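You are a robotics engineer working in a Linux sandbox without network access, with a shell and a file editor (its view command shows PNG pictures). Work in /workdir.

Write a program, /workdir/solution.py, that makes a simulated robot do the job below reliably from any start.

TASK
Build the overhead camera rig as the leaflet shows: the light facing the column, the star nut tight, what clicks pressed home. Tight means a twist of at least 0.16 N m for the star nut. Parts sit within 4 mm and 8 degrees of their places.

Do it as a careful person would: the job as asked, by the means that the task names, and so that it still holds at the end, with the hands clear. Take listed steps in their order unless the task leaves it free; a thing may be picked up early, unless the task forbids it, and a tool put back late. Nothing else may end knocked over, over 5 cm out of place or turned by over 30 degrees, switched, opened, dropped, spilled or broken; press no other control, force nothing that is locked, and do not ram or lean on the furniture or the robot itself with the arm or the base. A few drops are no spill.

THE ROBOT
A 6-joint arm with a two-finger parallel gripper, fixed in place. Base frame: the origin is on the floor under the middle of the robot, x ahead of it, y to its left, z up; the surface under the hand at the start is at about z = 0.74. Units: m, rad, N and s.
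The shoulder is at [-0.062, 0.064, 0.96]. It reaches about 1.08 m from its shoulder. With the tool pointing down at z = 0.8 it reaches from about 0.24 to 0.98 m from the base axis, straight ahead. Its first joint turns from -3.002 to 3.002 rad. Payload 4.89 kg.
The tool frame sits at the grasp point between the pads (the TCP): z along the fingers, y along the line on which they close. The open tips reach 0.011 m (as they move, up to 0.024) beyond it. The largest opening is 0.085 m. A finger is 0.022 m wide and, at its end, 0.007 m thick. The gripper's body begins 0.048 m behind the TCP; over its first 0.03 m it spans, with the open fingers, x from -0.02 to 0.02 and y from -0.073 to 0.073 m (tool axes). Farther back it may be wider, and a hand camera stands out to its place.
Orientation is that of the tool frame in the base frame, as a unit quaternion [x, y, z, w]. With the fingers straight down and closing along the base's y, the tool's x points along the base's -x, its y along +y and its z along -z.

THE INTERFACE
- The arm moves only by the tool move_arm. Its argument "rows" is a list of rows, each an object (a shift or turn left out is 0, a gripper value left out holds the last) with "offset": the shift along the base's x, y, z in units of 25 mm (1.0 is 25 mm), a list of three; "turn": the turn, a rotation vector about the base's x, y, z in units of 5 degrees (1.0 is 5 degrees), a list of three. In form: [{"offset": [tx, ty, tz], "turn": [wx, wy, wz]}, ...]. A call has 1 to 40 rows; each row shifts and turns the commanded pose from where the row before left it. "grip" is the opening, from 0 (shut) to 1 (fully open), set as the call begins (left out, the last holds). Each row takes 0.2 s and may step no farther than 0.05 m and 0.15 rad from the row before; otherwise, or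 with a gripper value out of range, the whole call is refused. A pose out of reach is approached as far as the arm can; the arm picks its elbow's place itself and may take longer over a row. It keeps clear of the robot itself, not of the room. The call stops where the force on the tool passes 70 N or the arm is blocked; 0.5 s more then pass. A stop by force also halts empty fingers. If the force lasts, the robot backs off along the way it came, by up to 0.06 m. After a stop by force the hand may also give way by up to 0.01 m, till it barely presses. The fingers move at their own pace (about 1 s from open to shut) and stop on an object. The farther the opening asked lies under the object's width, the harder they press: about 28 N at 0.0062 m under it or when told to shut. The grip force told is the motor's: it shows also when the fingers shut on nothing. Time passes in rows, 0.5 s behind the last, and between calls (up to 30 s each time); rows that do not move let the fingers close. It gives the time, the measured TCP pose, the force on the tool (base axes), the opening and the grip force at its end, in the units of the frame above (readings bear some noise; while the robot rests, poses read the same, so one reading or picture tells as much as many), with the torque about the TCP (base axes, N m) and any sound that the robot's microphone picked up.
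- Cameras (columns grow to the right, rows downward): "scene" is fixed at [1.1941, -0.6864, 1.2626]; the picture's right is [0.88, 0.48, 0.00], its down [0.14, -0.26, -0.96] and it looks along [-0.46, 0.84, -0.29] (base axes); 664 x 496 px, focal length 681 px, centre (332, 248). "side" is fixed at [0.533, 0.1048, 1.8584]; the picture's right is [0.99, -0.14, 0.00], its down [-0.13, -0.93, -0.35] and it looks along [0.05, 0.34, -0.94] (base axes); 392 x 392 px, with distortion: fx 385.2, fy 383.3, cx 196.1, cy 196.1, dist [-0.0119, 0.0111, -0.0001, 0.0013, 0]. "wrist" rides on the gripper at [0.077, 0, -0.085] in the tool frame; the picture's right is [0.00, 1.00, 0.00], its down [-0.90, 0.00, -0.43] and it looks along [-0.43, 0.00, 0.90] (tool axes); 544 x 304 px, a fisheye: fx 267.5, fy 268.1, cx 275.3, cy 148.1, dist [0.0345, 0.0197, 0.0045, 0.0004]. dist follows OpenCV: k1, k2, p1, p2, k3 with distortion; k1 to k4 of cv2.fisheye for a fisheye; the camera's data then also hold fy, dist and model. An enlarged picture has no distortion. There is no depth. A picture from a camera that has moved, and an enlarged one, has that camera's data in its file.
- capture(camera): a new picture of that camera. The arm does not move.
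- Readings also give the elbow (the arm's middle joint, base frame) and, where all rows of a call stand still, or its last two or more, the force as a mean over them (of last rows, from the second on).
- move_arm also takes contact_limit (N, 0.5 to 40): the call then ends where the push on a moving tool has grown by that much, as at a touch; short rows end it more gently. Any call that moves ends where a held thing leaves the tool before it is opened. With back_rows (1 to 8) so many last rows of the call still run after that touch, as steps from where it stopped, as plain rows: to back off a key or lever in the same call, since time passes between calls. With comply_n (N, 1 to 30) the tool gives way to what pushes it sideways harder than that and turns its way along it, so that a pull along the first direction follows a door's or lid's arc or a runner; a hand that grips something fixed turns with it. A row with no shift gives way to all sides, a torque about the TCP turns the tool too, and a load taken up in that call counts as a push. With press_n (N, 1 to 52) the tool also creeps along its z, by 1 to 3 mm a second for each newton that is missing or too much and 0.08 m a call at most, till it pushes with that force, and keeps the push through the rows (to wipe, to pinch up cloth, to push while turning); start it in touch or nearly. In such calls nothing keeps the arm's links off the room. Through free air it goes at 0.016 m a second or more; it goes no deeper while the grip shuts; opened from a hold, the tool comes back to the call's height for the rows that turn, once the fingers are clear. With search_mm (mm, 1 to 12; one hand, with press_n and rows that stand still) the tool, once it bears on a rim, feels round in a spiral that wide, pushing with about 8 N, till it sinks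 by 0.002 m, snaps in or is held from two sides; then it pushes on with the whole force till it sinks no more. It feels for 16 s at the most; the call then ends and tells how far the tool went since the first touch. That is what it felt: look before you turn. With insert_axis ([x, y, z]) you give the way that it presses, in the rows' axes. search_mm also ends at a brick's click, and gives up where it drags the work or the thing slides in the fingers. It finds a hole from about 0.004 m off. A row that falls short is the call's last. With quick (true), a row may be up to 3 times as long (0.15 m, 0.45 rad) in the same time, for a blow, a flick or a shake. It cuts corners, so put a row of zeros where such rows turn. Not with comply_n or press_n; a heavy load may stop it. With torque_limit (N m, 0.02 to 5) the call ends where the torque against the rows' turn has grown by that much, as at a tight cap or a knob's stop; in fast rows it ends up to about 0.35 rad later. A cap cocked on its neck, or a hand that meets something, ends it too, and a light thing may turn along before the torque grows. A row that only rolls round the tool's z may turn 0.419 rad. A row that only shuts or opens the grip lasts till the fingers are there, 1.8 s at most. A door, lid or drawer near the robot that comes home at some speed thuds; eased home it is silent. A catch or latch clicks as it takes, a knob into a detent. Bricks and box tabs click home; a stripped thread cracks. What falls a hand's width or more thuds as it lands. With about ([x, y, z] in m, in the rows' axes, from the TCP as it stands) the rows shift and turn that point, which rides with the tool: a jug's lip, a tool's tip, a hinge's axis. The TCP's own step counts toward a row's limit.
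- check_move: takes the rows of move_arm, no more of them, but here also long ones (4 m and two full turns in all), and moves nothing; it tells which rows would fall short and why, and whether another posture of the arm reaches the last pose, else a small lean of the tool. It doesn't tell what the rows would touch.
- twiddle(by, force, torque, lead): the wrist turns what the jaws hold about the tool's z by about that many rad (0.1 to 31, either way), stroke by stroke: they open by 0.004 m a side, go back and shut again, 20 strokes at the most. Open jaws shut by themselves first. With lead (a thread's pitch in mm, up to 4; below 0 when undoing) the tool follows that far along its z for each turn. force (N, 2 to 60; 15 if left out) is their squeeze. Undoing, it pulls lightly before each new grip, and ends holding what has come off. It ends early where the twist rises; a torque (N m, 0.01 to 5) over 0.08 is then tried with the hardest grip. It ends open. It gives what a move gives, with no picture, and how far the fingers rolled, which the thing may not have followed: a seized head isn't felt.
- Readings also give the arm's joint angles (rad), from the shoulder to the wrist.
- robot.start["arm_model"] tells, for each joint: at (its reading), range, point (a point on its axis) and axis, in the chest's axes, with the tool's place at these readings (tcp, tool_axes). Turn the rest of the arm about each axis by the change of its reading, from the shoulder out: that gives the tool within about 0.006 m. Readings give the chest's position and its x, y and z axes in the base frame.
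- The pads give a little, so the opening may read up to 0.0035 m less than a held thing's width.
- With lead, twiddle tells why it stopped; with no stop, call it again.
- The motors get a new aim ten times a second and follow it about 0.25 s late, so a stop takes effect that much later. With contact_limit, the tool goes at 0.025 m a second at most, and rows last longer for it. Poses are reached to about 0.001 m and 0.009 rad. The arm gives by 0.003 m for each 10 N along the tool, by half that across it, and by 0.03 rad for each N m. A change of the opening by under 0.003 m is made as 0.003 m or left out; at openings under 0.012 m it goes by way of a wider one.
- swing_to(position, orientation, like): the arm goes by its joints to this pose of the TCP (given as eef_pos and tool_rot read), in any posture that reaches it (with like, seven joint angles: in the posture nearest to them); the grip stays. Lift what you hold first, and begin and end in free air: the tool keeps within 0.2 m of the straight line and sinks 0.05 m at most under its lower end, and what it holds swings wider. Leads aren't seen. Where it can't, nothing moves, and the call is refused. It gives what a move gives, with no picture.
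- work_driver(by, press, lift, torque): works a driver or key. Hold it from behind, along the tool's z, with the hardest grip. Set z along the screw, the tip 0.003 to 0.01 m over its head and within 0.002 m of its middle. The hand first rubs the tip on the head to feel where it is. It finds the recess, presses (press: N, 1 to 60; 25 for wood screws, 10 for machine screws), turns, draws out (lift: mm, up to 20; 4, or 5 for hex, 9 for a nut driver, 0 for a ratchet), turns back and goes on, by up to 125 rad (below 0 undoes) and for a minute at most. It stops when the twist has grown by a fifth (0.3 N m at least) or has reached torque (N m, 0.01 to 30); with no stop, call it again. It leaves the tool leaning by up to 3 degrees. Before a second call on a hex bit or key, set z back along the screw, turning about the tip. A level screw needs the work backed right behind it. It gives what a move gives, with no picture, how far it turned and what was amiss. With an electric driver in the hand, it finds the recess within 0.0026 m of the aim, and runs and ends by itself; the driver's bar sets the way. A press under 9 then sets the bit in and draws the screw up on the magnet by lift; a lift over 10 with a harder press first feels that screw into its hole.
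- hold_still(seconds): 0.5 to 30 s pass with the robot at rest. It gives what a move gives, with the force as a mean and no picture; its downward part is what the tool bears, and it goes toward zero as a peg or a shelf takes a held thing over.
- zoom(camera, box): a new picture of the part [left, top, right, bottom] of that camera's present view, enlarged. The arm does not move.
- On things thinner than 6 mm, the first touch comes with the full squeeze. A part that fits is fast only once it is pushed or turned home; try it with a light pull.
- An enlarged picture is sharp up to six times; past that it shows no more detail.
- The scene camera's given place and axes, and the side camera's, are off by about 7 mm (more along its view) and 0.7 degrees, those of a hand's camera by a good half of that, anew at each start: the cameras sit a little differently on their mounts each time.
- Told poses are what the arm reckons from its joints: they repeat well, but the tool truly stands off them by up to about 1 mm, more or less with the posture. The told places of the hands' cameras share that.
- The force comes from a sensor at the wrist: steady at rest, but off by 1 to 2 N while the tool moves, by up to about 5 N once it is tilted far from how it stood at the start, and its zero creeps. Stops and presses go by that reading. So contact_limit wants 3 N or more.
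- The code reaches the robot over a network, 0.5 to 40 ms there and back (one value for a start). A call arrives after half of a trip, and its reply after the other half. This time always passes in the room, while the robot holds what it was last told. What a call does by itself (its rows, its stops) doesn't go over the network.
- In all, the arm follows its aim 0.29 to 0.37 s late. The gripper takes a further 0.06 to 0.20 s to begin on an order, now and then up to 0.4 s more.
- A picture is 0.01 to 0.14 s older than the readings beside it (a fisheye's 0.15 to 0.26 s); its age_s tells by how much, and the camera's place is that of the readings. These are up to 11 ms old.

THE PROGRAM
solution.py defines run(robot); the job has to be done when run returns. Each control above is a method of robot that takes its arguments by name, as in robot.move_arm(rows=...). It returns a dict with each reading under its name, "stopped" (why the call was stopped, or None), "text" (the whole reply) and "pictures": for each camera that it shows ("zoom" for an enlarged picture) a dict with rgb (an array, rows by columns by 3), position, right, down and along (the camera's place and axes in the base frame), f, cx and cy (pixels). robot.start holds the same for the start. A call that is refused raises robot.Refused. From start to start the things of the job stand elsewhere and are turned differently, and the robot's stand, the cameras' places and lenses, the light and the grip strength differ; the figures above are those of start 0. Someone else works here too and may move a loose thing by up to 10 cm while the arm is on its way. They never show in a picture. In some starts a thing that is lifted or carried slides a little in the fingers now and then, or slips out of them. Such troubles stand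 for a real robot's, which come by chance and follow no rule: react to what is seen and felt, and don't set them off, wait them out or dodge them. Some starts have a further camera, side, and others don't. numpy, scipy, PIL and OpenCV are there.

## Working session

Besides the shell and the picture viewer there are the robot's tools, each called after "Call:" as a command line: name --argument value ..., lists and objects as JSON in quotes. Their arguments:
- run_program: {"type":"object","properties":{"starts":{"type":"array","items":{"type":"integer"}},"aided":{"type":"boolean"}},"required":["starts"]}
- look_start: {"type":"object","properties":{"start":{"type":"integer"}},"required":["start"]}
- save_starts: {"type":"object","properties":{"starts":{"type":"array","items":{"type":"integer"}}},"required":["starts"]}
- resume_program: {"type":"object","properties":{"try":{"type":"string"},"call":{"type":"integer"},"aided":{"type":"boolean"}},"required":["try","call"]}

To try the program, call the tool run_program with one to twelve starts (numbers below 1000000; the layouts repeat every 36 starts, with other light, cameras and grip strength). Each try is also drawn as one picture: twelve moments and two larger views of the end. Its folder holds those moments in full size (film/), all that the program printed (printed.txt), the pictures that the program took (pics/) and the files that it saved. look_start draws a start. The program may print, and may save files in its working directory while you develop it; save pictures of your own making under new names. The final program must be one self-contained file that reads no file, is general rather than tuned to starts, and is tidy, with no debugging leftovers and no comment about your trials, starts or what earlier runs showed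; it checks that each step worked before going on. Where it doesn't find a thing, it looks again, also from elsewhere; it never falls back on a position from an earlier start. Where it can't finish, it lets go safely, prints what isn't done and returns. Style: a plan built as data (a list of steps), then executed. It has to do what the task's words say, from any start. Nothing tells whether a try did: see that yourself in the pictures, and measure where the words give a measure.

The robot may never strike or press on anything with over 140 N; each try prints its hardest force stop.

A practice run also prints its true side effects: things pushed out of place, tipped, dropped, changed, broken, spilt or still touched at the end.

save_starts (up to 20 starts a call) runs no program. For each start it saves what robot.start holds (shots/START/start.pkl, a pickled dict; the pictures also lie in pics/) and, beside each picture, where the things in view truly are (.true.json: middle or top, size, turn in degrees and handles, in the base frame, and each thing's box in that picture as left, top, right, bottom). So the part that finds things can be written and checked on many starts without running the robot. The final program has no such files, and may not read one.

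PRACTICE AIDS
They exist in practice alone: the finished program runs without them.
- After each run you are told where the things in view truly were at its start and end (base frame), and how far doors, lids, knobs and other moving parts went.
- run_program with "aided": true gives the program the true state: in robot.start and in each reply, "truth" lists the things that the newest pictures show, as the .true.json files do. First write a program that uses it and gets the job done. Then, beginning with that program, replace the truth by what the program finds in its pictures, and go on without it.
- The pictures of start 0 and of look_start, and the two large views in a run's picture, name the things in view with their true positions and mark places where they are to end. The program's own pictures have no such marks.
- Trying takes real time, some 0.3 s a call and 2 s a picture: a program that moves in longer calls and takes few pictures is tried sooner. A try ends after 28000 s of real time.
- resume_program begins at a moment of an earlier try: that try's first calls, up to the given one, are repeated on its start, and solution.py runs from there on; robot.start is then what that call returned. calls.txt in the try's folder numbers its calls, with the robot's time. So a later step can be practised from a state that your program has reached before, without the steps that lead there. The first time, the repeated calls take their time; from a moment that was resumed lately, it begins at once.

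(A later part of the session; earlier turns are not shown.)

```bash
cd /workdir && ls dev && cat dev/mk.sh && cat dev/head.py dev/a_geo.py dev/b_arm.py dev/c_shape.py
```

```text
a_geo.py
b_arm.py
c_shape.py
d_parts.py
e_vision.py
f_motion.py
fd2.py
fd3.py
fitdims.py
g_bench.py
h_job.py
head.py
k0.py
lib.py
log.py
mk.sh
ortho.py
run_survey.py
t1.py
t2.py
t3.py
t4.py
v1.py
v2.py
x1.py
xbase.py
#!/bin/bash
cd /workdir; (cat dev/head.py dev/[a-j]_*.py; for f in "$@"; do echo "import time,pickle"; cat $f; done) > solution.py; python3 -c "import ast;ast.parse(open('solution.py').read())"; wc -l solution.py
"""Builds the overhead camera rig: finds each part with the hand camera, seats it, and checks that it sits."""
from collections import namedtuple
from functools import cache, cached_property

import cv2
import numpy as np
from scipy.spatial.transform import Rotation


# ---------------------------------------------------------------- geometry

MM = 0.001
X, Y, Z = np.eye(3)


def unit(v):
    v = np.asarray(v, float)
    return v / (np.linalg.norm(v, axis=-1, keepdims=True) + 1e-12)


def pose(rot=None, at=(0, 0, 0)):
    """4x4 transform(s) from rotation matrices and positions."""
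    rot, at = np.eye(3) if rot is None else np.asarray(rot), np.asarray(at, float)
    T = np.zeros(np.broadcast_shapes(rot.shape[:-2], at.shape[:-1]) + (4, 4))
    T[..., :3, :3], T[..., :3, 3], T[..., 3, 3] = rot, at, 1
    return T


def spin(axis, angle):
    """Rotation matrix (or matrices) about an axis."""
    vec = np.asarray(angle, float)[..., None] * np.asarray(axis, float)
    return Rotation.from_rotvec(vec.reshape(-1, 3)).as_matrix().reshape(vec.shape[:-1] + (3, 3))


def turned(axis, degrees):
    return pose(spin(axis, np.radians(degrees)))


def shifted(T, offset):
    T = np.array(T)
    T[..., :3, 3] += offset
    return T


def inv(T):
    rot = np.swapaxes(T[..., :3, :3], -1, -2)
    return pose(rot, -np.einsum('...ij,...j->...i', rot, T[..., :3, 3]))


def carry(T, points):
    """Points (n, 3) through one transform, or through a stack of them."""
    return points @ np.swapaxes(T[..., :3, :3], -1, -2) + T[..., None, :3, 3]


def rotvec(rot):
    return Rotation.from_matrix(rot).as_rotvec()


def nudged(T, step):
    """T moved by a small step (shift, turn) given in its own axes."""
    return T @ pose(Rotation.from_rotvec(step[3:]).as_matrix(), step[:3])


def apart(A, B):
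    """Distance and angle between two poses."""
    return np.linalg.norm(A[:3, 3] - B[:3, 3]), np.linalg.norm(rotvec(A[:3, :3] @ B[:3, :3].T))


def frame(z, x_hint):
    """Rotation with the given z axis and its x axis as near the hint as it can be."""
    z = unit(z)
    x = unit(x_hint - z * np.sum(z * x_hint, axis=-1, keepdims=True))
    return np.stack(np.broadcast_arrays(x, np.cross(z, x), z), axis=-1)


def grid(xs, ys, zs):
    return np.stack(np.meshgrid(xs, ys, zs), axis=-1).reshape(-1, 3)


def ramp(values, low, high):
    return np.clip((values - low) / (high - low), 0, 1)


def angle_between(a, b):
    return np.arccos(np.clip(np.sum(unit(a) * unit(b), axis=-1), -1, 1))

# ---------------------------------------------------------------- the arm

UPPER_ARM, FOREARM, WRIST_SIDE, WRIST_STEP, HAND_LENGTH = 0.425, 0.392, 0.134, 0.100, 0.242
TOOL_AT_ZERO = np.array([[-1., 0, 0], [0, 0, 1], [0, 1, 0]])
FULL_OPENING = 0.085


def tip_reach(opening):
    """How far the finger tips stand beyond the TCP at an opening."""
    return 0.024 - 0.05715 + np.sqrt(0.05715 ** 2 - np.maximum(np.asarray(opening) / 2 - 0.0062, 0) ** 2)


def finger_balls(opening):
    """The fingers and their links as balls (x, y, z, radius) in the tool frame."""
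    half, tip = opening / 2 / MM, tip_reach(opening) / MM
    balls = [(x, half + 3.5, tip - z, 3.5) for x in (-8, 0, 8) for z in (3, 9, 16, 24, 32)]
    balls += [(x, half + 9.5, tip - z, 4.5) for x in (-3.5, 3.5) for z in (10, 17, 25, 33)]
    balls += [(x, half + y, tip - z, 8) for x in (-7, 7) for y, z in ((9, 44), (25, 51))]
    knee, hip = np.array([half + 25, tip - 51]), np.array([55 + half * 0.28, -65 - half * 0.55])
    balls += [(x, *(knee + (hip - knee) * t), 9) for x in (-10, 10) for t in (0.35, 0.7, 1)]
    balls += [(x, 13 + (half - 4) * t, -78 + (tip + 34) * t, 8) for x in (-11, 11) for t in (0.4, 0.7)]
    balls = np.array(balls) * MM
    return np.vstack([balls, balls * (1, -1, 1, 1)])


HAND_BALLS = MM * np.array(
    [(0, y, -66, 17) for y in (-14, 0, 14)] + [(0, y, -87, 22) for y in (-40, -20, 0, 20, 40)]
    + [(0, 0, z, 41) for z in range(-125, -270, -20)]
    + [(-42, 0, z, 20) for z in (-98, -112)] + [(83, 0, -102, 23), (58, 0, -117, 12)])


class Arm:
    """Closed-form kinematics of the six joints."""

    def __init__(self, start):
        model = start['arm_model']
        self.base = np.add(start['chest position'], model['point'][0])
        self.low, self.high = np.delete(model['range'], 2, axis=0).T

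    def links(self, q):
        """Tool pose, and the elbow, the two wrist points and the sideways axis."""
        q = np.asarray(q)
        heading, bend = spin(Z, q[..., 0]), q[..., 1] + q[..., 2]
        ahead, side = heading[..., 0], heading[..., 1]
        elbow = self.base + UPPER_ARM * (np.sin(q[..., 1:2]) * ahead + np.cos(q[..., 1:2]) * Z)
        wrist = elbow + FOREARM * (np.sin(bend)[..., None] * ahead + np.cos(bend)[..., None] * Z)
        pitched = heading @ spin(Y, bend - q[..., 3])
        centre = wrist + WRIST_SIDE * side + WRIST_STEP * pitched[..., 0]
        rot = pitched @ spin(X, -q[..., 4]) @ spin(Y, q[..., 5]) @ TOOL_AT_ZERO
        return pose(rot, centre + HAND_LENGTH * rot[..., 2]), elbow, wrist, centre, side

    def tool(self, q):
        return self.links(q)[0]

    def joints(self, T, flip):
        """Joint angles for tool poses with the wrist on one side (flip = 1 or -1); NaN out of reach."""
        w = T[..., :3, 3] - HAND_LENGTH * T[..., :3, 2] - self.base
        radius = np.hypot(w[..., 0], w[..., 1])
        with np.errstate(invalid='ignore'):
            q0 = np.arctan2(w[..., 1], w[..., 0]) - np.arcsin(WRIST_SIDE / radius)
            M = spin(Z, -np.nan_to_num(q0)) @ T[..., :3, :3] @ TOOL_AT_ZERO.T
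            q4 = flip * np.arccos(np.clip(M[..., 1, 1], -1, 1))
            pitch = np.arctan2(-flip * M[..., 0, 1], -flip * M[..., 2, 1])
            q5 = np.arctan2(-flip * M[..., 1, 0], flip * M[..., 1, 2])
            out = np.sqrt(radius ** 2 - WRIST_SIDE ** 2) - WRIST_STEP * np.cos(pitch)
            up = w[..., 2] + WRIST_STEP * np.sin(pitch)
            q2 = np.arccos((out ** 2 + up ** 2 - UPPER_ARM ** 2 - FOREARM ** 2) / (2 * UPPER_ARM * FOREARM))
            q1 = np.arctan2(out, up) - np.arctan2(FOREARM * np.sin(q2), UPPER_ARM + FOREARM * np.cos(q2))
            q3 = (q1 + q2 - pitch - self.low[3] + 0.1) % (2 * np.pi) + self.low[3] - 0.1
        return np.stack([q0, q1, q2, q3, q4, q5], axis=-1)

    def slack(self, q):
        """How far a posture is from joint ends and from singular postures (rad); negative if it cannot be used."""
        ends = np.minimum(q - self.low, self.high - q).min(axis=-1) - 0.03
        straight = np.minimum(q[..., 2] - 0.25, np.abs(np.sin(q[..., 4])) - 0.25)
        return np.nan_to_num(np.minimum(ends, straight), nan=-1)

    def balls(self, q):
        """Balls (..., n, 4) that cover the forearm, the wrist and the hand's body."""
        T, elbow, wrist, centre, side = self.links(q)
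        corner = wrist + WRIST_SIDE * side
        chain = [(elbow + (wrist - elbow) * t, 0.062 - 0.015 * t) for t in np.linspace(0, 1, 9)]
        chain += [(wrist + side * s, 0.047) for s in (-0.035, 0.035, 0.07, 0.1)]
        chain += [(corner + (centre - corner) * t, 0.047) for t in (-0.25, 0.1, 0.45, 0.75)]
        centres = np.concatenate([np.stack([c for c, _ in chain], axis=-2), carry(T, HAND_BALLS[:, :3])], axis=-2)
        radii = np.r_[[r for _, r in chain], HAND_BALLS[:, 3]]
        return np.concatenate([centres, np.broadcast_to(radii[:, None], centres.shape[:-1] + (1,))], axis=-1)

# ---------------------------------------------------------------- shapes

class Solids:
    """Boxes and upright cylinders, each with its own pose, for distances and lines of sight."""

    def __init__(self, poses=(), halves=(), rounds=()):
        self.poses, self.halves = np.reshape(poses, (-1, 4, 4)), np.reshape(halves, (-1, 3))
        self.rounds = np.asarray(rounds, bool)

    @staticmethod
    def box(low, high):
        low, high = np.asarray(low, float), np.asarray(high, float)
        return Solids(pose(None, (low + high) / 2), (high - low) / 2, [False])

    def __add__(self, other):
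        return Solids(*(np.concatenate([getattr(self, k), getattr(other, k)]) for k in ('poses', 'halves', 'rounds')))

    def at(self, T):
        return Solids(T @ self.poses, self.halves, self.rounds)

    def grown(self, margin):
        return Solids(self.poses, self.halves + margin, self.rounds)

    def distance(self, points, reach=0.1):
        """Signed distance of points (..., 3) to the nearest solid, capped at reach."""
        flat = points.reshape(-1, 3)
        nearest = np.full(len(flat), reach)
        low, high = flat.min(axis=0) - reach, flat.max(axis=0) + reach
        for T, half, is_round in zip(self.poses, self.halves, self.rounds):
            span = np.abs(T[:3, :3]) @ half
            if (T[:3, 3] - span > high).any() or (T[:3, 3] + span < low).any():
                continue
            x, y, z = np.abs(T[:3, :3].T @ flat.T - (T[:3, 3] @ T[:3, :3])[:, None])
            a, c = (np.hypot(x, y) if is_round else x) - half[0], z - half[2]
            b = np.full_like(a, -1) if is_round else y - half[1]
            outside = np.sqrt(np.maximum(a, 0) ** 2 + np.maximum(b, 0) ** 2 + np.maximum(c, 0) ** 2)
            np.minimum(nearest, outside + np.minimum(np.maximum(np.maximum(a, b), c), 0), out=nearest)
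        return nearest.reshape(points.shape[:-1])

    def between(self, point, radius, eyes):
        """The solids that may stand between a ball and any of the eyes."""
        if not len(self.poses):
            return self
        sights = np.linspace(point, eyes, 20).reshape(-1, 3)
        outside = np.maximum(np.abs(carry(inv(self.poses), sights)) - self.halves[:, None], 0)
        near = np.linalg.norm(outside, axis=-1).min(axis=1) < radius
        return Solids(self.poses[near], self.halves[near], self.rounds[near])

    def hide(self, points, eye):
        """Which points (n, 3) are hidden from the eye."""
        if not len(self.poses) or not len(points):
            return np.zeros(len(points), bool)
        back = inv(self.poses)
        start = carry(back, points)
        ray = carry(back, eye[None]) - start
        ray[np.abs(ray) < 1e-9] = 1e-9
        a, b = (-self.halves[:, None] - start) / ray, (self.halves[:, None] - start) / ray
        enter, leave = np.minimum(a, b).max(axis=-1), np.maximum(a, b).min(axis=-1)
        if self.rounds.any():
            s, r = start[self.rounds, :, :2], ray[self.rounds, :, :2]
            rr = (r * r).sum(axis=-1)
            middle = -(s * r).sum(axis=-1) / rr
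            square = middle ** 2 - ((s * s).sum(axis=-1) - self.halves[self.rounds, :1] ** 2) / rr
            chord = np.where(square > 0, np.sqrt(np.abs(square)), -1)
            enter[self.rounds] = np.maximum(enter[self.rounds], middle - chord)
            leave[self.rounds] = np.minimum(leave[self.rounds], middle + chord)
        return (np.maximum(enter, 0) < np.minimum(leave, 1)).any(axis=0)


def oblong(length, width, radius=0):
    """Outline of a rectangle, as a function of how far it is drawn in."""
    corners = np.array([(1, 1), (-1, 1), (-1, -1), (1, -1)])
    if not radius:
        return lambda inset: corners * (np.array([length, width]) / 2 - inset)
    a = np.radians(np.arange(4)[:, None] * 90 + np.linspace(0, 90, 5)).ravel()
    centres = np.repeat(corners * (np.array([length, width]) / 2 - radius), 5, axis=0)
    return lambda inset: centres + max(radius - inset, 0.01) * np.c_[np.cos(a), np.sin(a)]


def disc(diameter, lobe=0):
    """Outline of a circle or, with lobes, of a six-pointed star knob."""
    a = np.linspace(0, 2 * np.pi, 72 if lobe else 40, endpoint=False)
    return lambda inset: (diameter / 2 - inset + lobe * (np.cos(6 * a) - 1))[:, None] * np.c_[np.cos(a), np.sin(a)]


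def straight(bottom, top, bevel_bottom=0, bevel_top=0):
    """Profile [(inset, z)] of a straight piece with bevelled ends."""
    return ([(bevel_bottom, bottom)] if bevel_bottom else []) + [(0, bottom + abs(bevel_bottom))] \
        + [(0, top - abs(bevel_top))] + ([(bevel_top, top)] if bevel_top else [])


def rounded(bottom, top, radius):
    """Profile of a piece with rounded ends."""
    arc = [(radius * (1 - np.sin(a)), radius * (1 - np.cos(a))) for a in np.linspace(0, np.pi / 2, 5)]
    return [(i, bottom + z) for i, z in arc] + [(i, top - z) for i, z in arc[::-1]]


def sweep(outline, profile, at):
    """An outline drawn along a profile, both in mm: its rings of corners and the normals of its faces."""
    rings = MM * np.array([np.c_[outline(inset) + at, np.full(len(outline(0)), z)] for inset, z in profile])
    along = np.roll(rings, -1, axis=1) - rings
    return rings, unit(np.cross(along[:-1] + along[1:], rings[1:] - rings[:-1]))


def ring_edges(rings, below, above, lift, bright=0):
    """Edges as rows of: both ends, both faces' normals, a step into free air, the bright side if known."""
    fields = np.broadcast_arrays(rings, np.roll(rings, -1, axis=1), below, above, lift, bright)
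    return np.stack(fields, axis=2).reshape(-1, 6, 3)


class Piece:
    """A solid piece of one colour."""
    gap = Solids()

    def __init__(self, colour, outline, profile, at=(0, 0)):
        self.colour = colour
        self.rings, self.faces = rings, faces = sweep(outline, profile, at)
        cap = np.broadcast_to(Z, faces[:1].shape)
        below, above, beside = np.concatenate([-cap, faces]), np.concatenate([faces, cap]), np.roll(faces, 1, axis=1)
        upright = np.stack([rings[:-1], rings[1:], beside, faces, unit(beside + faces) * MM, 0 * faces], axis=2)
        self.edges = np.concatenate([ring_edges(rings, below, above, unit(below + above) * MM), upright.reshape(-1, 6, 3)])
        low, high = rings.min(axis=(0, 1)), rings.max(axis=(0, 1))
        radii = np.linalg.norm(outline(0), axis=1) * MM
        is_round = len(radii) > 20
        half = np.r_[[radii.max()] * 2, (high - low)[2] / 2] if is_round else (high - low) / 2
        self.solid = Solids(pose(None, (low + high) / 2), half, [is_round])
        self.core = Solids(self.solid.poses, half - 0.2 * MM - is_round * np.ptp(radii) * (X + Y), [is_round])
        cut = max(inset for inset, _ in profile) * MM
        self.core.halves -= 0.45 * cut * np.array([1, 1, 0.3])

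    def triangles(self):
        """The surface as triangles (n, 3, 3) that turn anticlockwise seen from outside."""
        ends = self.rings[[0, -1]].mean(axis=1, keepdims=True) + 0 * self.rings[:1]
        here = np.concatenate([ends[:1], self.rings, ends[1:]])
        onward = np.roll(here, -1, axis=1)
        halves = [(here[:-1], onward[:-1], onward[1:]), (here[:-1], onward[1:], here[1:])]
        return np.concatenate([np.stack(corners, axis=2).reshape(-1, 3, 3) for corners in halves])


class Mouth:
    """The rim of a hole that opens upward (way = 1) or downward (way = -1) at height z."""
    colour = None

    def __init__(self, outline, z, bevel=0, at=(0, 0), way=1):
        profile = [(0, z - way * (bevel + 1)), (0, z - way * bevel)] + ([(-bevel, z)] if bevel else [])
        rings, faces = sweep(outline, profile, at)
        faces = np.concatenate([-way * faces, np.broadcast_to(way * Z, faces[:1].shape)])
        self.edges = ring_edges(rings[1:], faces[:-1], faces[1:], Z * ((z + way) * MM - rings[1:, :, 2:]))
        self.gap = Solids(pose(None, rings[-1].mean(axis=0)), np.ptp(rings[-1], axis=0) / 2 + Z * MM, [len(rings[0]) > 20])


class Line:
    """A bright line drawn on a level face."""
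    colour, gap = None, Solids()

    def __init__(self, outline, z, width, at=(0, 0)):
        rings, outward = sweep(outline, [(0, z), (0, z + 1)], at)
        rings = sweep(outline, [(-width / 2, z), (width / 2, z)], at)[0]
        self.edges = ring_edges(rings, Z, Z, Z * MM, np.concatenate([-outward, outward]))
```

```bash
cd /workdir && cat dev/d_parts.py
```

```text
# ---------------------------------------------------------------- the parts

COLOURS = BLACK, SLATE, METAL, WHITE, RED, BLUE, YELLOW, PINE, TEAK = range(1, 10)
UPRIGHT, INVERTED = np.eye(3), spin(X, np.pi)
ON_FRONT, ON_BACK, ON_SIDE = spin(Y, -np.pi / 2), spin(Y, np.pi / 2), spin(X, np.pi / 2)


def sphere_points(count):
    z = 1 - (2 * np.arange(count) + 1) / count
    turn = np.arange(count) * np.pi * (3 - np.sqrt(5))
    return np.c_[np.sqrt(1 - z * z) * np.cos(turn), np.sqrt(1 - z * z) * np.sin(turn), z]


def spread(weights, count):
    """Indices of `count` items, picked evenly by weight."""
    total = np.cumsum(weights)
    return np.searchsorted(total, (np.arange(count) + 0.5) / count * total[-1])


class Part:
    """A thing's shape in its own frame, z up as assembled.

    turns: how many equal turns about z leave it the same; rests: the ways it can lie;
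    holds: (height in mm, closing axis, width in mm) of the places where the pads may take it.
    """
    DIRECTIONS = sphere_points(400)
    SKETCH_EDGES, SKETCH_SKIN = 48, 24

    def __init__(self, name, pieces, turns=1, rests=(UPRIGHT,), holds=(), spacing=1.5):
        self.name, self.turns, self.rests, self.holds = name, turns, rests, holds
        self.symmetries = pose(spin(Z, np.arange(turns) * 2 * np.pi / turns))
        bodies = [piece for piece in pieces if piece.colour]
        self.solids = sum((piece.solid for piece in bodies), Solids())
        self.core = sum((piece.core for piece in bodies), Solids())
        self.corners = np.concatenate([piece.rings.reshape(-1, 3) for piece in bodies])
        self.centre = (self.corners.min(axis=0) + self.corners.max(axis=0)) / 2
        self.radius = np.linalg.norm(self.corners - self.centre, axis=1).max()
        self._sample_edges(np.concatenate([piece.edges for piece in pieces]), spacing * MM)
        self._sample_skin(bodies, sum((piece.gap for piece in pieces), Solids()))
        self.hull = np.concatenate([self.skin[::6], self.corners[::1 + len(self.corners) // 100]])
        self.sketched = np.zeros(len(self.DIRECTIONS), bool)
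        self.sketch_points = np.zeros((len(self.DIRECTIONS), 2 * self.SKETCH_EDGES + self.SKETCH_SKIN, 3), np.float32)
        self.sketch_colours = np.zeros((len(self.DIRECTIONS), self.SKETCH_SKIN), int)

    def _sample_edges(self, edges, spacing):
        lengths = np.linalg.norm(edges[:, 1] - edges[:, 0], axis=1)
        total = np.cumsum(lengths)
        along = np.arange(spacing / 2, total[-1], spacing)
        which = np.searchsorted(total, along)
        start, end, self.left, self.right, self.lift, self.bright = edges[which].transpose(1, 0, 2)
        self.tangents = unit(end - start)
        self.points = end - self.tangents * (total[which] - along)[:, None]
        self.creased = ((self.left * self.right).sum(axis=1) < 0.87) | self.bright.any(axis=1)

    def _sample_skin(self, bodies, gaps):
        meshes = [piece.triangles() for piece in bodies]
        colours = np.repeat([piece.colour for piece in bodies], [len(mesh) for mesh in meshes])
        mesh = np.concatenate(meshes)
        areas = np.cross(mesh[:, 1] - mesh[:, 0], mesh[:, 2] - mesh[:, 0])
        which = spread(np.linalg.norm(areas, axis=1), 600)
        points = np.einsum('ni,nij->nj', np.random.default_rng(0).dirichlet([1, 1, 1], len(which)), mesh[which])
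        normals = unit(areas[which])
        bare = (self.core.distance(points + normals * MM) > 0) & (gaps.distance(points) > 0)
        self.skin, self.normals, self.colours = points[bare], normals[bare], colours[which][bare]

    def seen_edges(self, eye):
        """Indices of the edge points that show from the eye, and which of them lie on the outline."""
        sight = eye - self.points
        left, right = (sight * self.left).sum(axis=1) > 0, (sight * self.right).sum(axis=1) > 0
        seen = np.flatnonzero((left != right) | (left & self.creased))
        seen = seen[~self.core.hide(self.points[seen] + self.lift[seen] / 2, eye)]
        return seen, (left != right)[seen] | self.bright[seen].any(axis=1)

    def seen_skin(self, eye):
        """Indices of the surface points that show from the eye, and how squarely they face it."""
        facing = (unit(eye - self.skin) * self.normals).sum(axis=1)
        seen = np.flatnonzero(facing > 0.05)
        seen = seen[~self.core.hide(self.skin[seen] + self.normals[seen] * MM, eye)]
        return seen, facing[seen]

    def sketches(self, eyes):
        """For each eye: edge points, the same moved along their edges, surface points; and the latter's colours."""
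        nearest = (unit(eyes - self.centre) @ self.DIRECTIONS.T).argmax(axis=1)
        for k in np.unique(nearest[~self.sketched[nearest]]):
            eye = self.centre + self.DIRECTIONS[k] * max(0.35, 2 * self.radius)
            seen, outline = self.seen_edges(eye)
            length = np.linalg.norm(np.cross(self.tangents[seen], self.DIRECTIONS[k]), axis=1)
            edges = seen[spread(length * np.where(outline, 1, 0.4), self.SKETCH_EDGES)]
            seen, facing = self.seen_skin(eye)
            skin = seen[spread(facing, self.SKETCH_SKIN)]
            self.sketch_points[k] = np.r_[self.points[edges], self.points[edges] + self.tangents[edges] * MM, self.skin[skin]]
            self.sketch_colours[k], self.sketched[k] = self.colours[skin], True
        return self.sketch_points[nearest], self.sketch_colours[nearest]

    def laid(self, rot, foot):
        """Poses with these rotations whose middle is over `foot` and whose lowest point is level with it."""
        at = foot - rot @ self.centre
        at[..., 2] = foot[..., 2] - (rot[..., 2, :] @ self.hull.T).min(axis=-1)
        return pose(rot, at)

    def middle(self, T):
        return carry(T, self.centre[None])[..., 0, :]

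    def differ(self, A, B):
        """How far two poses are apart in place and in turn, the part's symmetry allowed for."""
        turn = Rotation.from_matrix(A[:3, :3].T @ B[:3, :3] @ self.symmetries[:, :3, :3]).magnitude().min()
        return np.linalg.norm(self.middle(A) - self.middle(B)), angle_between(A[:3, 2], B[:3, 2]) if self.turns == ROUND else turn


def socket(colour, outline, hole, bottom, top, bevel, at):
    return [Piece(colour, outline, straight(bottom, top, 0, 0.5), at), Mouth(hole, top, bevel, at)]


ROUND, TABLE_HEIGHT = 24, 0.74
TABLE = Part('table', [Piece(TEAK, oblong(970, 340), straight(-2, 0), (0, -150))], spacing=6)
COLUMN_BOARD = Part('column board', [Piece(PINE, oblong(250, 240), straight(0, 8, 0, 0.5))]
                    + socket(PINE, oblong(35, 35), oblong(25, 25), 8, 16, 0, (-50, 80))
                    + socket(PINE, oblong(35, 35), oblong(25, 25), 8, 16, 0, (50, 80)), spacing=3)
CAMERA_BOARD = Part('camera board', [Piece(PINE, oblong(240, 240), straight(0, 8, 0, 0.5))]
                    + socket(PINE, disc(44), disc(34), 8, 16, 0, (-63, 79))
                    + socket(PINE, oblong(27, 27), oblong(17, 17), 8, 16, 0, (66, 79)), spacing=3)
STAND = Part('stand', [Piece(SLATE, oblong(260, 180), straight(0, 18, 0.6, 0.6)), Line(oblong(95.5, 71.5), 18, 1.7, (25, 0))]
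             + socket(BLACK, oblong(36.8, 36.8), oblong(22.7, 22.7), 18, 44, 2, (-95, 0))
             + socket(BLACK, oblong(28.8, 28.8), oblong(14.7, 14.7), 18, 34, 2, (95, 55)), spacing=2)
BLACK_COLUMN = Part('black column', [Piece(BLACK, oblong(22, 22), straight(0, 95)),
                                     Piece(METAL, oblong(15, 15), straight(95, 116, 0, 2))],
                    4, (UPRIGHT, ON_SIDE), [(76, X, 22), (58, X, 22)])
SILVER_COLUMN = Part('silver column', [Piece(METAL, oblong(22, 22), straight(0, 65)), Mouth(oblong(15.7, 15.7), 0, 2, way=-1),
                                       Piece(METAL, oblong(15, 15), straight(65, 85, 0, 2)),
                                       Piece(METAL, disc(5.7), straight(85, 100, 0, 1))],
                     4, (UPRIGHT, ON_SIDE), [(48, X, 22), (34, X, 22)])
BOOM = Part('boom', [Piece(RED, oblong(32, 32), straight(0, 19.6)), Mouth(oblong(15.8, 15.8), 20),
                     Piece(RED, oblong(70, 24), straight(0, 13.6), (-51, 0)),
                     Piece(RED, oblong(72, 24), straight(0, 13.6), (52, 0)),
                     Piece(METAL, disc(10), straight(14, 54, 0, 1.2), (-66, 0)),
                     Piece(METAL, disc(8), straight(14, 27, 0, 1.2), (57, 0)),
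                     Piece(RED, disc(68), straight(0, 13.6), (120, 0)), Mouth(disc(32.4), 14, 2.5, (120, 0)),
                     Piece(RED, oblong(24, 4), straight(14, 22), (120, 25)),
                     Piece(RED, oblong(24, 4), straight(14, 22), (120, -25))],
            1, (UPRIGHT, ON_SIDE, ON_SIDE.T, INVERTED), [(10, Y, 32)], spacing=2)
NUT = Part('star nut', [Piece(BLACK, disc(34, lobe=1.15), straight(7.4, 20, 0, 1.5)), Piece(BLACK, disc(18), straight(0, 7.4)),
                        Mouth(disc(6.3), 20), Mouth(disc(6), 0, 1, way=-1)],
           6, (UPRIGHT, INVERTED, spin(X, 0.8)), [(14, Y, 31)], spacing=1)
WEIGHT = Part('counterweight', [Piece(METAL, disc(48), straight(0, 28, 1, 1)), Mouth(disc(10.6), 28, 2),
                                Mouth(disc(10.6), 0, 2, way=-1)],
              ROUND, (UPRIGHT, ON_SIDE), [(15, X, 47.5)])
CAMERA = Part('camera', [Piece(BLACK, oblong(54, 44, 2.7), rounded(24.5, 58.5, 2.7)), Piece(BLACK, disc(31.7), straight(0, 24.5, 1.5))]
              + [Piece(BLACK, oblong(45, 3), straight(58.5, 63), (0, y)) for y in (-17.6, 17.6)]
              + [Piece(BLACK, oblong(3, 24), straight(58.5, 63), (x, 0)) for x in (-22.8, 22.8)],
              2, (UPRIGHT, ON_SIDE, ON_FRONT, INVERTED), [(43, X, 54), (45, Y, 44)])
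BATTERY = Part('battery', [Piece(YELLOW, oblong(42, 30), straight(0, 22, 0, 1))],
               2, (UPRIGHT, ON_SIDE, ON_FRONT), [(14, Y, 30), (14, X, 42)], spacing=1)
MICROPHONE = Part('microphone', [Piece(METAL, disc(22), straight(0, 40, 0.6, 0.6)), Piece(BLACK, disc(16), straight(40, 60, 0, 2)),
                                 Mouth(disc(8.3), 0, 2, way=-1)],
                  ROUND, (ON_SIDE, UPRIGHT, INVERTED), [(27, X, 22), (20, X, 22)], spacing=1)
WINDSCREEN = Part('windscreen', [Piece(BLUE, disc(36), [(0, 0), (0, 30), (7.3, 40.5)]), Mouth(disc(16.6), 0, 2, way=-1)],
                  ROUND, (UPRIGHT, ON_SIDE, INVERTED), [(19, X, 36)])
LIGHT = Part('light', [Piece(WHITE, oblong(20, 56, 3), rounded(45, 85, 3)), Piece(BLACK, oblong(14, 14), straight(0, 45))],
             1, (ON_FRONT, UPRIGHT, ON_SIDE, INVERTED), [(65, Y, 56), (65, X, 20), (33, Y, 14), (33, X, 14)])
BOARDS = [COLUMN_BOARD, CAMERA_BOARD]
LOOSE = [BOOM, WINDSCREEN, BATTERY, LIGHT, CAMERA, BLACK_COLUMN, WEIGHT, MICROPHONE, NUT, SILVER_COLUMN]
```

```bash
cd /workdir && cat dev/e_vision.py
```

```text
# ---------------------------------------------------------------- pictures

def camera_pose(picture):
    axes = np.array([picture['right'], picture['down'], picture['along']]).T
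    return pose(Rotation.from_matrix(axes).as_matrix(), picture['position'])


def pixels(picture, points):
    """Where points in a camera's own axes show in its picture, pinhole or fisheye."""
    flat = points[..., :2] / np.maximum(points[..., 2:], 1e-3)
    if picture.get('model') == 'fisheye':
        angle = np.arctan(np.linalg.norm(flat, axis=-1, keepdims=True))
        flat = unit(flat) * angle * np.polyval(np.r_[picture['dist'][::-1], 1], angle ** 2)
    return flat * picture['f'] + (picture['cx'], picture['cy'])


def colour_cast(pictures):
    """The colour that grey things have in these pictures, with a mean of one."""
    rgb = np.concatenate([picture[::6, ::6].reshape(-1, 3) for picture in pictures]) + 1.0
    rgb = rgb[(rgb.max(axis=1) < 250) & (rgb.max(axis=1) > 70)]
    rgb /= rgb.mean(axis=1, keepdims=True)
    return np.median(rgb[np.ptp(rgb, axis=1) < 0.36], axis=0)


def colour_maps(rgb, cast):
    """For each of COLOURS, how well each pixel agrees with it (0 to 255)."""
    smooth = cv2.GaussianBlur(rgb.astype(np.float32), (0, 0), 1.0)
    burnt = ramp(smooth.min(axis=-1), 215, 245)
    r, g, b = np.moveaxis(smooth / cast.astype(np.float32) + 12, -1, 0)
    top = np.maximum(np.maximum(r, g), b)
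    warm, redness, level = np.log(r / b), np.log(r / g), top / max(np.percentile(top[::4, ::4], 85), 150)
    grey = np.maximum(ramp(warm, 0.36, 0.2) * ramp(warm, -0.42, -0.28), burnt)
    pine = ramp(warm, 0.25, 0.4) * ramp(redness, 0.36, 0.26) * ramp(warm - redness, 0.75, 0.6)
    maps = {BLACK: ramp(np.abs(warm), 0.55, 0.35) * ramp(level, 0.62, 0.42),
            SLATE: ramp(warm, 0.06, -0.04) * ramp(warm, -0.5, -0.35) * ramp(level, 0.2, 0.32),
            METAL: np.maximum(grey * ramp(level, 0.3, 0.5), 0.5 * ramp(warm, 0.1, 0.25) * ramp(warm, 1.0, 0.8)),
            WHITE: grey * ramp(level, 0.55, 0.8),
            RED: ramp(redness, 0.6, 0.8),
            BLUE: ramp(warm, -0.35, -0.55),
            YELLOW: ramp(warm - redness, 0.55, 0.75) * ramp(redness, 0.5, 0.38),
            PINE: pine,
            TEAK: ramp(warm, 0.3, 0.45) * ramp(redness, 0.24, 0.34) * ramp(redness, 0.8, 0.6)}
    return (255 * np.stack([0 * top] + [maps[colour] for colour in COLOURS])).astype(np.uint8)


class Eye:
    """What is known of the hand camera: its told place on the tool, that place's error, its colour cast."""

    def __init__(self, picture, tool):
        self.lens, self.mount = picture, inv(tool) @ camera_pose(picture)
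        self.error, self.cast = np.zeros(6), colour_cast([picture['rgb']])


class View:
    """An enlarged picture of the hand camera, and the maps that are read from it."""
    HEADINGS = 8

    def __init__(self, picture, eye, opening):
        self.picture, self.eye, self.rgb, self.told = picture, eye, picture['rgb'], camera_pose(picture)
        self.f, self.centre = picture['f'], np.array([picture['cx'], picture['cy']]) - 0.5
        self.size = np.array(self.rgb.shape[1::-1])
        self.clear = np.ones(self.rgb.shape[:2], np.uint8)
        balls = finger_balls(opening)
        centres = carry(inv(nudged(eye.mount, eye.error)), balls[:, :3])
        for spot, radius in zip(self.project(centres), (balls[:, 3] + 3 * MM) * self.f / centres[:, 2]):
            cv2.circle(self.clear, (int(spot[0]), int(spot[1])), int(radius), 0, -1)
        self.clear[:4] = self.clear[-4:] = self.clear[:, :4] = self.clear[:, -4:] = 0

    @property
    def camera(self):
        return nudged(self.told, self.eye.error)

    @cached_property
    def shade(self):
        return cv2.GaussianBlur(1.5 * np.log(self.rgb.astype(np.float32) + 60), (0, 0), 1.0)

    @cached_property
    def colours(self):
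        return colour_maps(self.rgb, self.eye.cast)

    @cached_property
    def edge_distances(self):
        """For each heading of an edge, every pixel's distance to the nearest such edge."""
        dx, dy = ((cv2.Sobel(self.shade, cv2.CV_32F, *order) * 1000 / 8).astype(np.int16) for order in ((1, 0), (0, 1)))
        strength = np.hypot(dx, dy)
        channel = strength.argmax(axis=-1)[..., None]
        dx, dy = (np.take_along_axis(d, channel, -1)[..., 0] for d in (dx, dy))
        floor = max(16, 3 * np.median(strength.max(axis=-1)))
        edges = cv2.Canny(dx, dy, floor, 1.8 * floor, L2gradient=True) > 0
        heading = np.arctan2(-dx.astype(np.float32), dy) / np.pi * self.HEADINGS
        maps = []
        for k in range(self.HEADINGS):
            near = np.abs((heading - k + self.HEADINGS / 2) % self.HEADINGS - self.HEADINGS / 2) < 1
            maps.append(np.minimum(cv2.distanceTransform(np.uint8(~(edges & near)), cv2.DIST_L2, 3), 255))
        return np.array(maps, np.uint8)

    def project(self, points):
        """Pixels of points given in the camera's axes."""
        return points[..., :2] / np.maximum(points[..., 2:], 0.01) * self.f + self.centre.astype(points.dtype)

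    def cells(self, spots):
        """Rows and columns of pixels; what lies outside the picture falls on its border."""
        return (np.clip(spots[..., 1] + 0.5, 0, self.size[1] - 1).astype(np.intp),
                np.clip(spots[..., 0] + 0.5, 0, self.size[0] - 1).astype(np.intp))

    def cells_of(self, points):
        return self.cells(self.project(carry(inv(self.camera), points)))

    def nearest_edges(self, points, tangents, bright, blur):
        """Looks across each model edge (camera axes) for the picture's edge: its pixel, its normal, how good it is."""
        spots = self.project(points)
        along = unit(self.project(points + tangents * 1e-4) - spots)
        across = along[:, ::-1] * (1, -1)
        sigma = np.maximum(blur * self.f / points[:, 2:], 0.8)
        steps = np.arange(-int(2.5 * sigma.mean()) - 3, int(2.5 * sigma.mean()) + 4)
        grid = spots[:, None] + steps[:, None] * across[:, None]
        profile = sum(cv2.remap(self.shade, (grid + k * along[:, None]).astype(np.float32), None, cv2.INTER_LINEAR,
                                borderMode=cv2.BORDER_REPLICATE) for k in (-2, 0, 2)) / 3
        slope = (profile[:, 2:] - profile[:, :-2]) / 2
        sign = np.sign(((self.project(points + bright * 1e-4) - spots) * across).sum(axis=1, keepdims=True))
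        slope = np.where(sign != 0, np.maximum(sign * slope.sum(axis=-1), 0), np.linalg.norm(slope, axis=-1))
        before, peak, after = slope[:, :-2], slope[:, 1:-1], slope[:, 2:]
        offset = steps[2:-2] + np.clip((before - after) / (2 * (before - 2 * peak + after) - 1e-9), -1, 1)
        strength = ((peak > before) & (peak >= after)) * peak ** 2 / (peak ** 2 + (0.03 * max(1, blur / MM)) ** 2)
        worth = strength * np.exp(-0.5 * (offset / sigma) ** 2)
        best = np.arange(len(spots)), worth.argmax(axis=1)
        return spots + offset[best][:, None] * across, across, worth[best]


def likeness(part, poses, views, blur):
    """How well each of many poses explains the views' edges, within `blur`, and their colours (0 to 1)."""
    edge_sum, colour_sum, edge_count, colour_count = np.zeros((4, len(poses)))
    n = part.SKETCH_EDGES
    for view in views:
        relative = (inv(view.camera) @ poses).astype(np.float32)
        middles = part.middle(relative)
        margin = part.radius * view.f / np.maximum(middles[:, 2:], 0.05) / 2
        framed = np.flatnonzero((np.abs(view.project(middles) - view.size / 2) < view.size / 2 + margin).all(axis=1))
        for chunk in np.array_split(framed, 1 + len(framed) // 2000) if len(framed) else ():
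            points, colours = part.sketches(inv(relative[chunk])[:, :3, 3])
            spots = view.project(carry(relative[chunk], points))
            along = spots[:, n:2 * n] - spots[:, :n]
            heading = np.rint(np.arctan2(along[..., 1], along[..., 0]) * (view.HEADINGS / np.pi)).astype(np.intp) % view.HEADINGS
            cells = view.cells(spots[:, :n])
            off = view.edge_distances[(heading, *cells)] * (middles[chunk, 2:] / view.f / blur).astype(np.float32)
            clear = view.clear[cells]
            edge_sum[chunk] += (np.exp(-0.5 * off * off) * clear).sum(axis=1)
            edge_count[chunk] += clear.sum(axis=1)
            cells = view.cells(spots[:, 2 * n:])
            clear = view.clear[cells]
            colour_sum[chunk] += (view.colours[(colours, *cells)] * clear).sum(axis=1) / 255
            colour_count[chunk] += clear.sum(axis=1)
    return edge_sum / (edge_count + 0.4 * n) * colour_sum / (colour_count + 2)


def matches(part, T, view, shift, blur, hiders):
    """The part's edge points that show in a view, with the picture's edges near them."""
    camera = nudged(view.camera, np.r_[shift, 0, 0, 0])
    relative = inv(camera) @ T
    seen, outline = part.seen_edges(inv(relative)[:3, 3])
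    keep = np.flatnonzero(view.clear[view.cells(view.project(carry(relative, part.points[seen])))])
    keep = keep[::1 + len(keep) // 350]
    keep = keep[~hiders.hide(carry(T, part.points[seen[keep]] + part.lift[seen[keep]]), camera[:3, 3])]
    if len(keep) < 12:
        return None
    seen, rot = seen[keep], relative[:3, :3]
    points, tangents = carry(relative, part.points[seen]), part.tangents[seen] @ rot.T
    spots, across, worth = view.nearest_edges(points, tangents, part.bright[seen] @ rot.T, blur)
    planes = unit(np.c_[across, -(across * (spots - view.centre)).sum(axis=1) / view.f])
    weight = np.where(outline[keep], 1, 0.5) * np.linalg.norm(np.cross(tangents, unit(points)), axis=1)
    by_part = np.c_[planes @ rot, np.cross(part.points[seen], planes @ rot)]
    return (planes * points).sum(axis=1), by_part, -np.c_[planes, np.cross(points, planes)], worth, weight


def colour_match(part, T, views, hiders):
    agree = total = 0
    for view in views:
        seen, facing = part.seen_skin((inv(T) @ view.camera)[:3, 3])
        points = carry(T, part.skin[seen] + part.normals[seen] * 0.2 * MM)
        cells = view.cells_of(points)
        weight = facing * view.clear[cells] * ~hiders.hide(points, view.camera[:3, 3])
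        agree, total = agree + weight @ view.colours[(part.colours[seen], *cells)] / 255, total + weight.sum()
    return agree / (total + 1)


Fit = namedtuple('Fit', 'pose quality shown', defaults=[0])  # shown: how many edge points were in view
COARSE, FINE = np.array([3, 3, 2, 2, 1.5, 1, 1, 0.7, 0.5, 0.5]) * MM, np.array([1.5, 1, 0.7, 0.5, 0.4, 0.3, 0.3]) * MM


def leeway(shift, degrees, axes=np.eye(3)):
    """Weights that tie a pose to its guess: how far it may shift (mm) along and turn about the given axes."""
    turn = np.kron(np.eye(2), axes)
    return turn @ np.diag(np.r_[np.ones(3) * shift * MM, np.radians(np.ones(3) * degrees)] ** -2) @ turn.T


FLAT = leeway((30, 30, 0.3), (0.1, 0.1, 5))


def refine(part, guess, views, hiders=Solids(), blurs=COARSE, tie=leeway(10, 15), calibrate=False):
    """Fits the part's edges to the views. Each view but the last may be slightly shifted, as the arm's readings are."""
    T, shifts, eye = guess, np.zeros((len(views), 3)), views[0].eye
    hiders = hiders.between(part.middle(guess), part.radius + 0.02, [view.camera[:3, 3] for view in views])
    for blur in blurs:
        H, g = np.zeros((12 + shifts.size,) * 2), np.zeros(12 + shifts.size)
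        drift = inv(guess) @ T
        H[:6, :6], g[:6] = tie, tie @ np.r_[drift[:3, 3], rotvec(drift[:3, :3])]
        H[6:12, 6:12] = leeway(5, 0.6) if calibrate else leeway(1e-3, 1e-4)
        g[6:12] = calibrate * H[6:12, 6:12] @ eye.error
        stiffness = np.repeat(np.r_[np.full(len(views) - 1, 0.4), 0.4 if calibrate else 0.02] * MM, 3) ** -2
        H[12:, 12:], g[12:] = np.diag(stiffness), stiffness * shifts.ravel()
        found = total = 0
        for k, view in enumerate(views):
            match = matches(part, T, view, shifts[k], blur, hiders)
            if match is None:
                continue
            off, by_part, by_camera, worth, weight = match
            J = np.c_[by_part, by_camera, by_camera[:, :3]]
            W = J.T * worth * weight * min(1, 60 / len(off)) / (0.6 * blur) ** 2
            columns = np.r_[:12, 12 + 3 * k:15 + 3 * k]
            H[np.ix_(columns, columns)] += W @ J
            g[columns] += W @ off
            found, total = found + worth @ weight, total + weight.sum()
        step = -np.linalg.solve(H, g)
        T, shifts = nudged(T, step[:6]), shifts + step[12:].reshape(-1, 3)
        if calibrate:
            eye.error = eye.error + step[6:12]
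    return Fit(T, found / (total + 10) * np.sqrt(colour_match(part, T, views, hiders)), total)


def levelled(T):
    """The pose stood flat on the table."""
    return pose(frame(Z, T[:3, 0]), (*T[:2, 3], TABLE_HEIGHT))


def calibrate(guess, views, rng):
    """Finds the hand camera's error together with the stand's pose."""
    eye, best, error = views[0].eye, Fit(guess, 0), np.zeros(6)
    for scatter in (0, 1, 1, 1, 1, 0.6, 0.6, 0.3, 0.3):
        eye.error = error + rng.normal(size=6) * scatter * (3, 3, 6, 3, 3, 3) * MM
        fit = refine(STAND, levelled(best.pose), views, blurs=np.r_[6 * MM, 5 * MM, 4 * MM, COARSE], tie=FLAT, calibrate=True)
        if fit.quality > best.quality:
            best, error = fit, eye.error
    eye.error = error
    return refine(STAND, levelled(best.pose), views, blurs=FINE, tie=FLAT, calibrate=True)


def distinct(part, poses, scores, count, apart_by):
    """Indices of the best poses, no two of them alike."""
    order = np.argsort(-scores)[:4000]
    middles, rot = part.middle(poses[order]), poses[order, :3, :3]
    alive, chosen = scores[order] > 0.4 * scores.max(), []
    while alive.any() and len(chosen) < count:
        k = alive.argmax()
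        chosen.append(order[k])
        alike = np.einsum('nij,sij->ns', rot, rot[k] @ part.symmetries[:, :3, :3]).max(axis=1) > 1 + 2 * np.cos(0.5)
        alive &= ~(alike & (np.linalg.norm(middles - middles[k], axis=1) < apart_by))
    return np.array(chosen, int)


def search(part, views, feet, rng, hiders=Solids(), rests=None, count=8):
    """The part's best fits to the views among poses that rest at these points (n, 3)."""
    views = [view for view in views if view.clear[view.cells_of(feet)].any()]
    turns, starts = max(18, int(part.radius / 4 / MM)), []
    for rest in rests or part.rests:
        about = max(1, int(np.ceil(turns / part.turns))) if abs(rest[2, 2]) > 0.99 else turns
        rot = spin(Z, np.arange(about) * 2 * np.pi / about / (part.turns if about < turns else 1)) @ rest
        at_origin = part.laid(rot, np.zeros((about, 3)))
        middles = feet + part.middle(at_origin[0])
        spots = feet[promising(part, views, middles) & (hiders.distance(middles) > 0)]
        starts.append(shifted(np.tile(at_origin, (len(spots), 1, 1)), np.repeat(spots, about, axis=0)))
    poses = np.concatenate(starts)
    if not len(poses):
        return []
    poses = poses[distinct(part, poses, likeness(part, poses, views, 4 * MM), 6 * count, 0.012)]
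    if not len(poses):
        return []
    for size, blur in ((4, 3), (4, 2.5), (3, 2), (2, 1.5), (1.5, 1.2), (1, 1)):
        steps = rng.normal(size=(len(poses), 50, 6)) * size * MM * np.r_[1, 1, 1, [1 / part.radius] * 3] * rng.random((len(poses), 50, 1))
        steps[:, 0] = 0
        turn = Rotation.from_rotvec(1.5 * steps[..., 3:].reshape(-1, 3)).as_matrix().reshape(len(poses), -1, 3, 3)
        rot = turn @ poses[:, None, :3, :3]
        trials = pose(rot, part.middle(poses)[:, None] + steps[..., :3] - rot @ part.centre)
        scores = likeness(part, trials.reshape(-1, 4, 4), views, blur * MM).reshape(len(poses), -1)
        poses = trials[np.arange(len(poses)), scores.argmax(axis=1)]
    best = distinct(part, poses, scores.max(axis=1), count, 0.008)
    return sorted((refine(part, T, views, hiders, COARSE[3:]) for T in poses[best]), key=lambda fit: -fit.quality)


def promising(part, views, middles):
    """Which points have some of the part's colours, and an edge, near them in the views that show them."""
    good, shown = np.zeros((2, len(middles)))
    for view in views:
        cells = view.cells_of(middles)
        scale = view.f / np.linalg.norm(middles - view.camera[:3, 3], axis=1)
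        coloured = np.uint8(view.colours[np.unique(part.colours)].max(axis=0) > 160)
        near_colour = cv2.distanceTransform(1 - cv2.erode(coloured, np.ones((3, 3))), cv2.DIST_L2, 3)[cells] < 10 * MM * scale
        near_edge = view.edge_distances[(slice(None), *cells)].min(axis=0) < 0.7 * part.radius * scale
        good, shown = good + near_colour * near_edge * view.clear[cells], shown + view.clear[cells]
    return good > 0.5 * shown


def find_table(pictures, base):
    """The frame of the table in front of the robot (x along the wall, y toward it), from where pictures show wood."""
    cell, half = 0.01, 130
    axis = np.arange(-half, half + 1) * cell
    plane = np.stack(np.broadcast_arrays(axis[None], axis[:, None], TABLE_HEIGHT), axis=-1)
    wood = np.zeros(plane.shape[:2], np.float32)
    for picture in pictures:
        maps = colour_maps(picture['rgb'], colour_cast([picture['rgb']])).astype(np.float32) / 255
        evidence = np.maximum(maps[TEAK], 0.3 * maps[PINE]) - np.maximum(maps[WHITE], maps[METAL] > 0.6)
        spots = pixels(picture, carry(inv(camera_pose(picture)), plane)).astype(np.float32)
        wood += cv2.remap(evidence, spots, None, cv2.INTER_LINEAR)
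    length, depth = np.rint(np.ptp(TABLE.corners, axis=0)[:2] / cell).astype(int)
    best = -np.inf, None
    for degrees in range(360):
        warp = cv2.getRotationMatrix2D((half, half), degrees, 1)
        level = cv2.warpAffine(np.clip(wood, -1, 1), warp, wood.shape)
        score = (2 * cv2.boxFilter(level, -1, (length, depth), normalize=False)
                 - cv2.boxFilter(level, -1, (length + 12, depth + 12), normalize=False))
        rot = spin(Z, np.radians(degrees))
        offset = plane - base @ rot
        score[(np.abs(offset[..., 0]) > 0.5) | (offset[..., 1] < 0.3) | (offset[..., 1] > 1.0)] = -np.inf
        if score.max() > best[0]:
            best = score.max(), pose(rot, rot @ (plane.reshape(-1, 3)[score.argmax()] - TABLE.centre * (1, 1, 0)))
    return Fit(best[1], best[0] / (length * depth))
```

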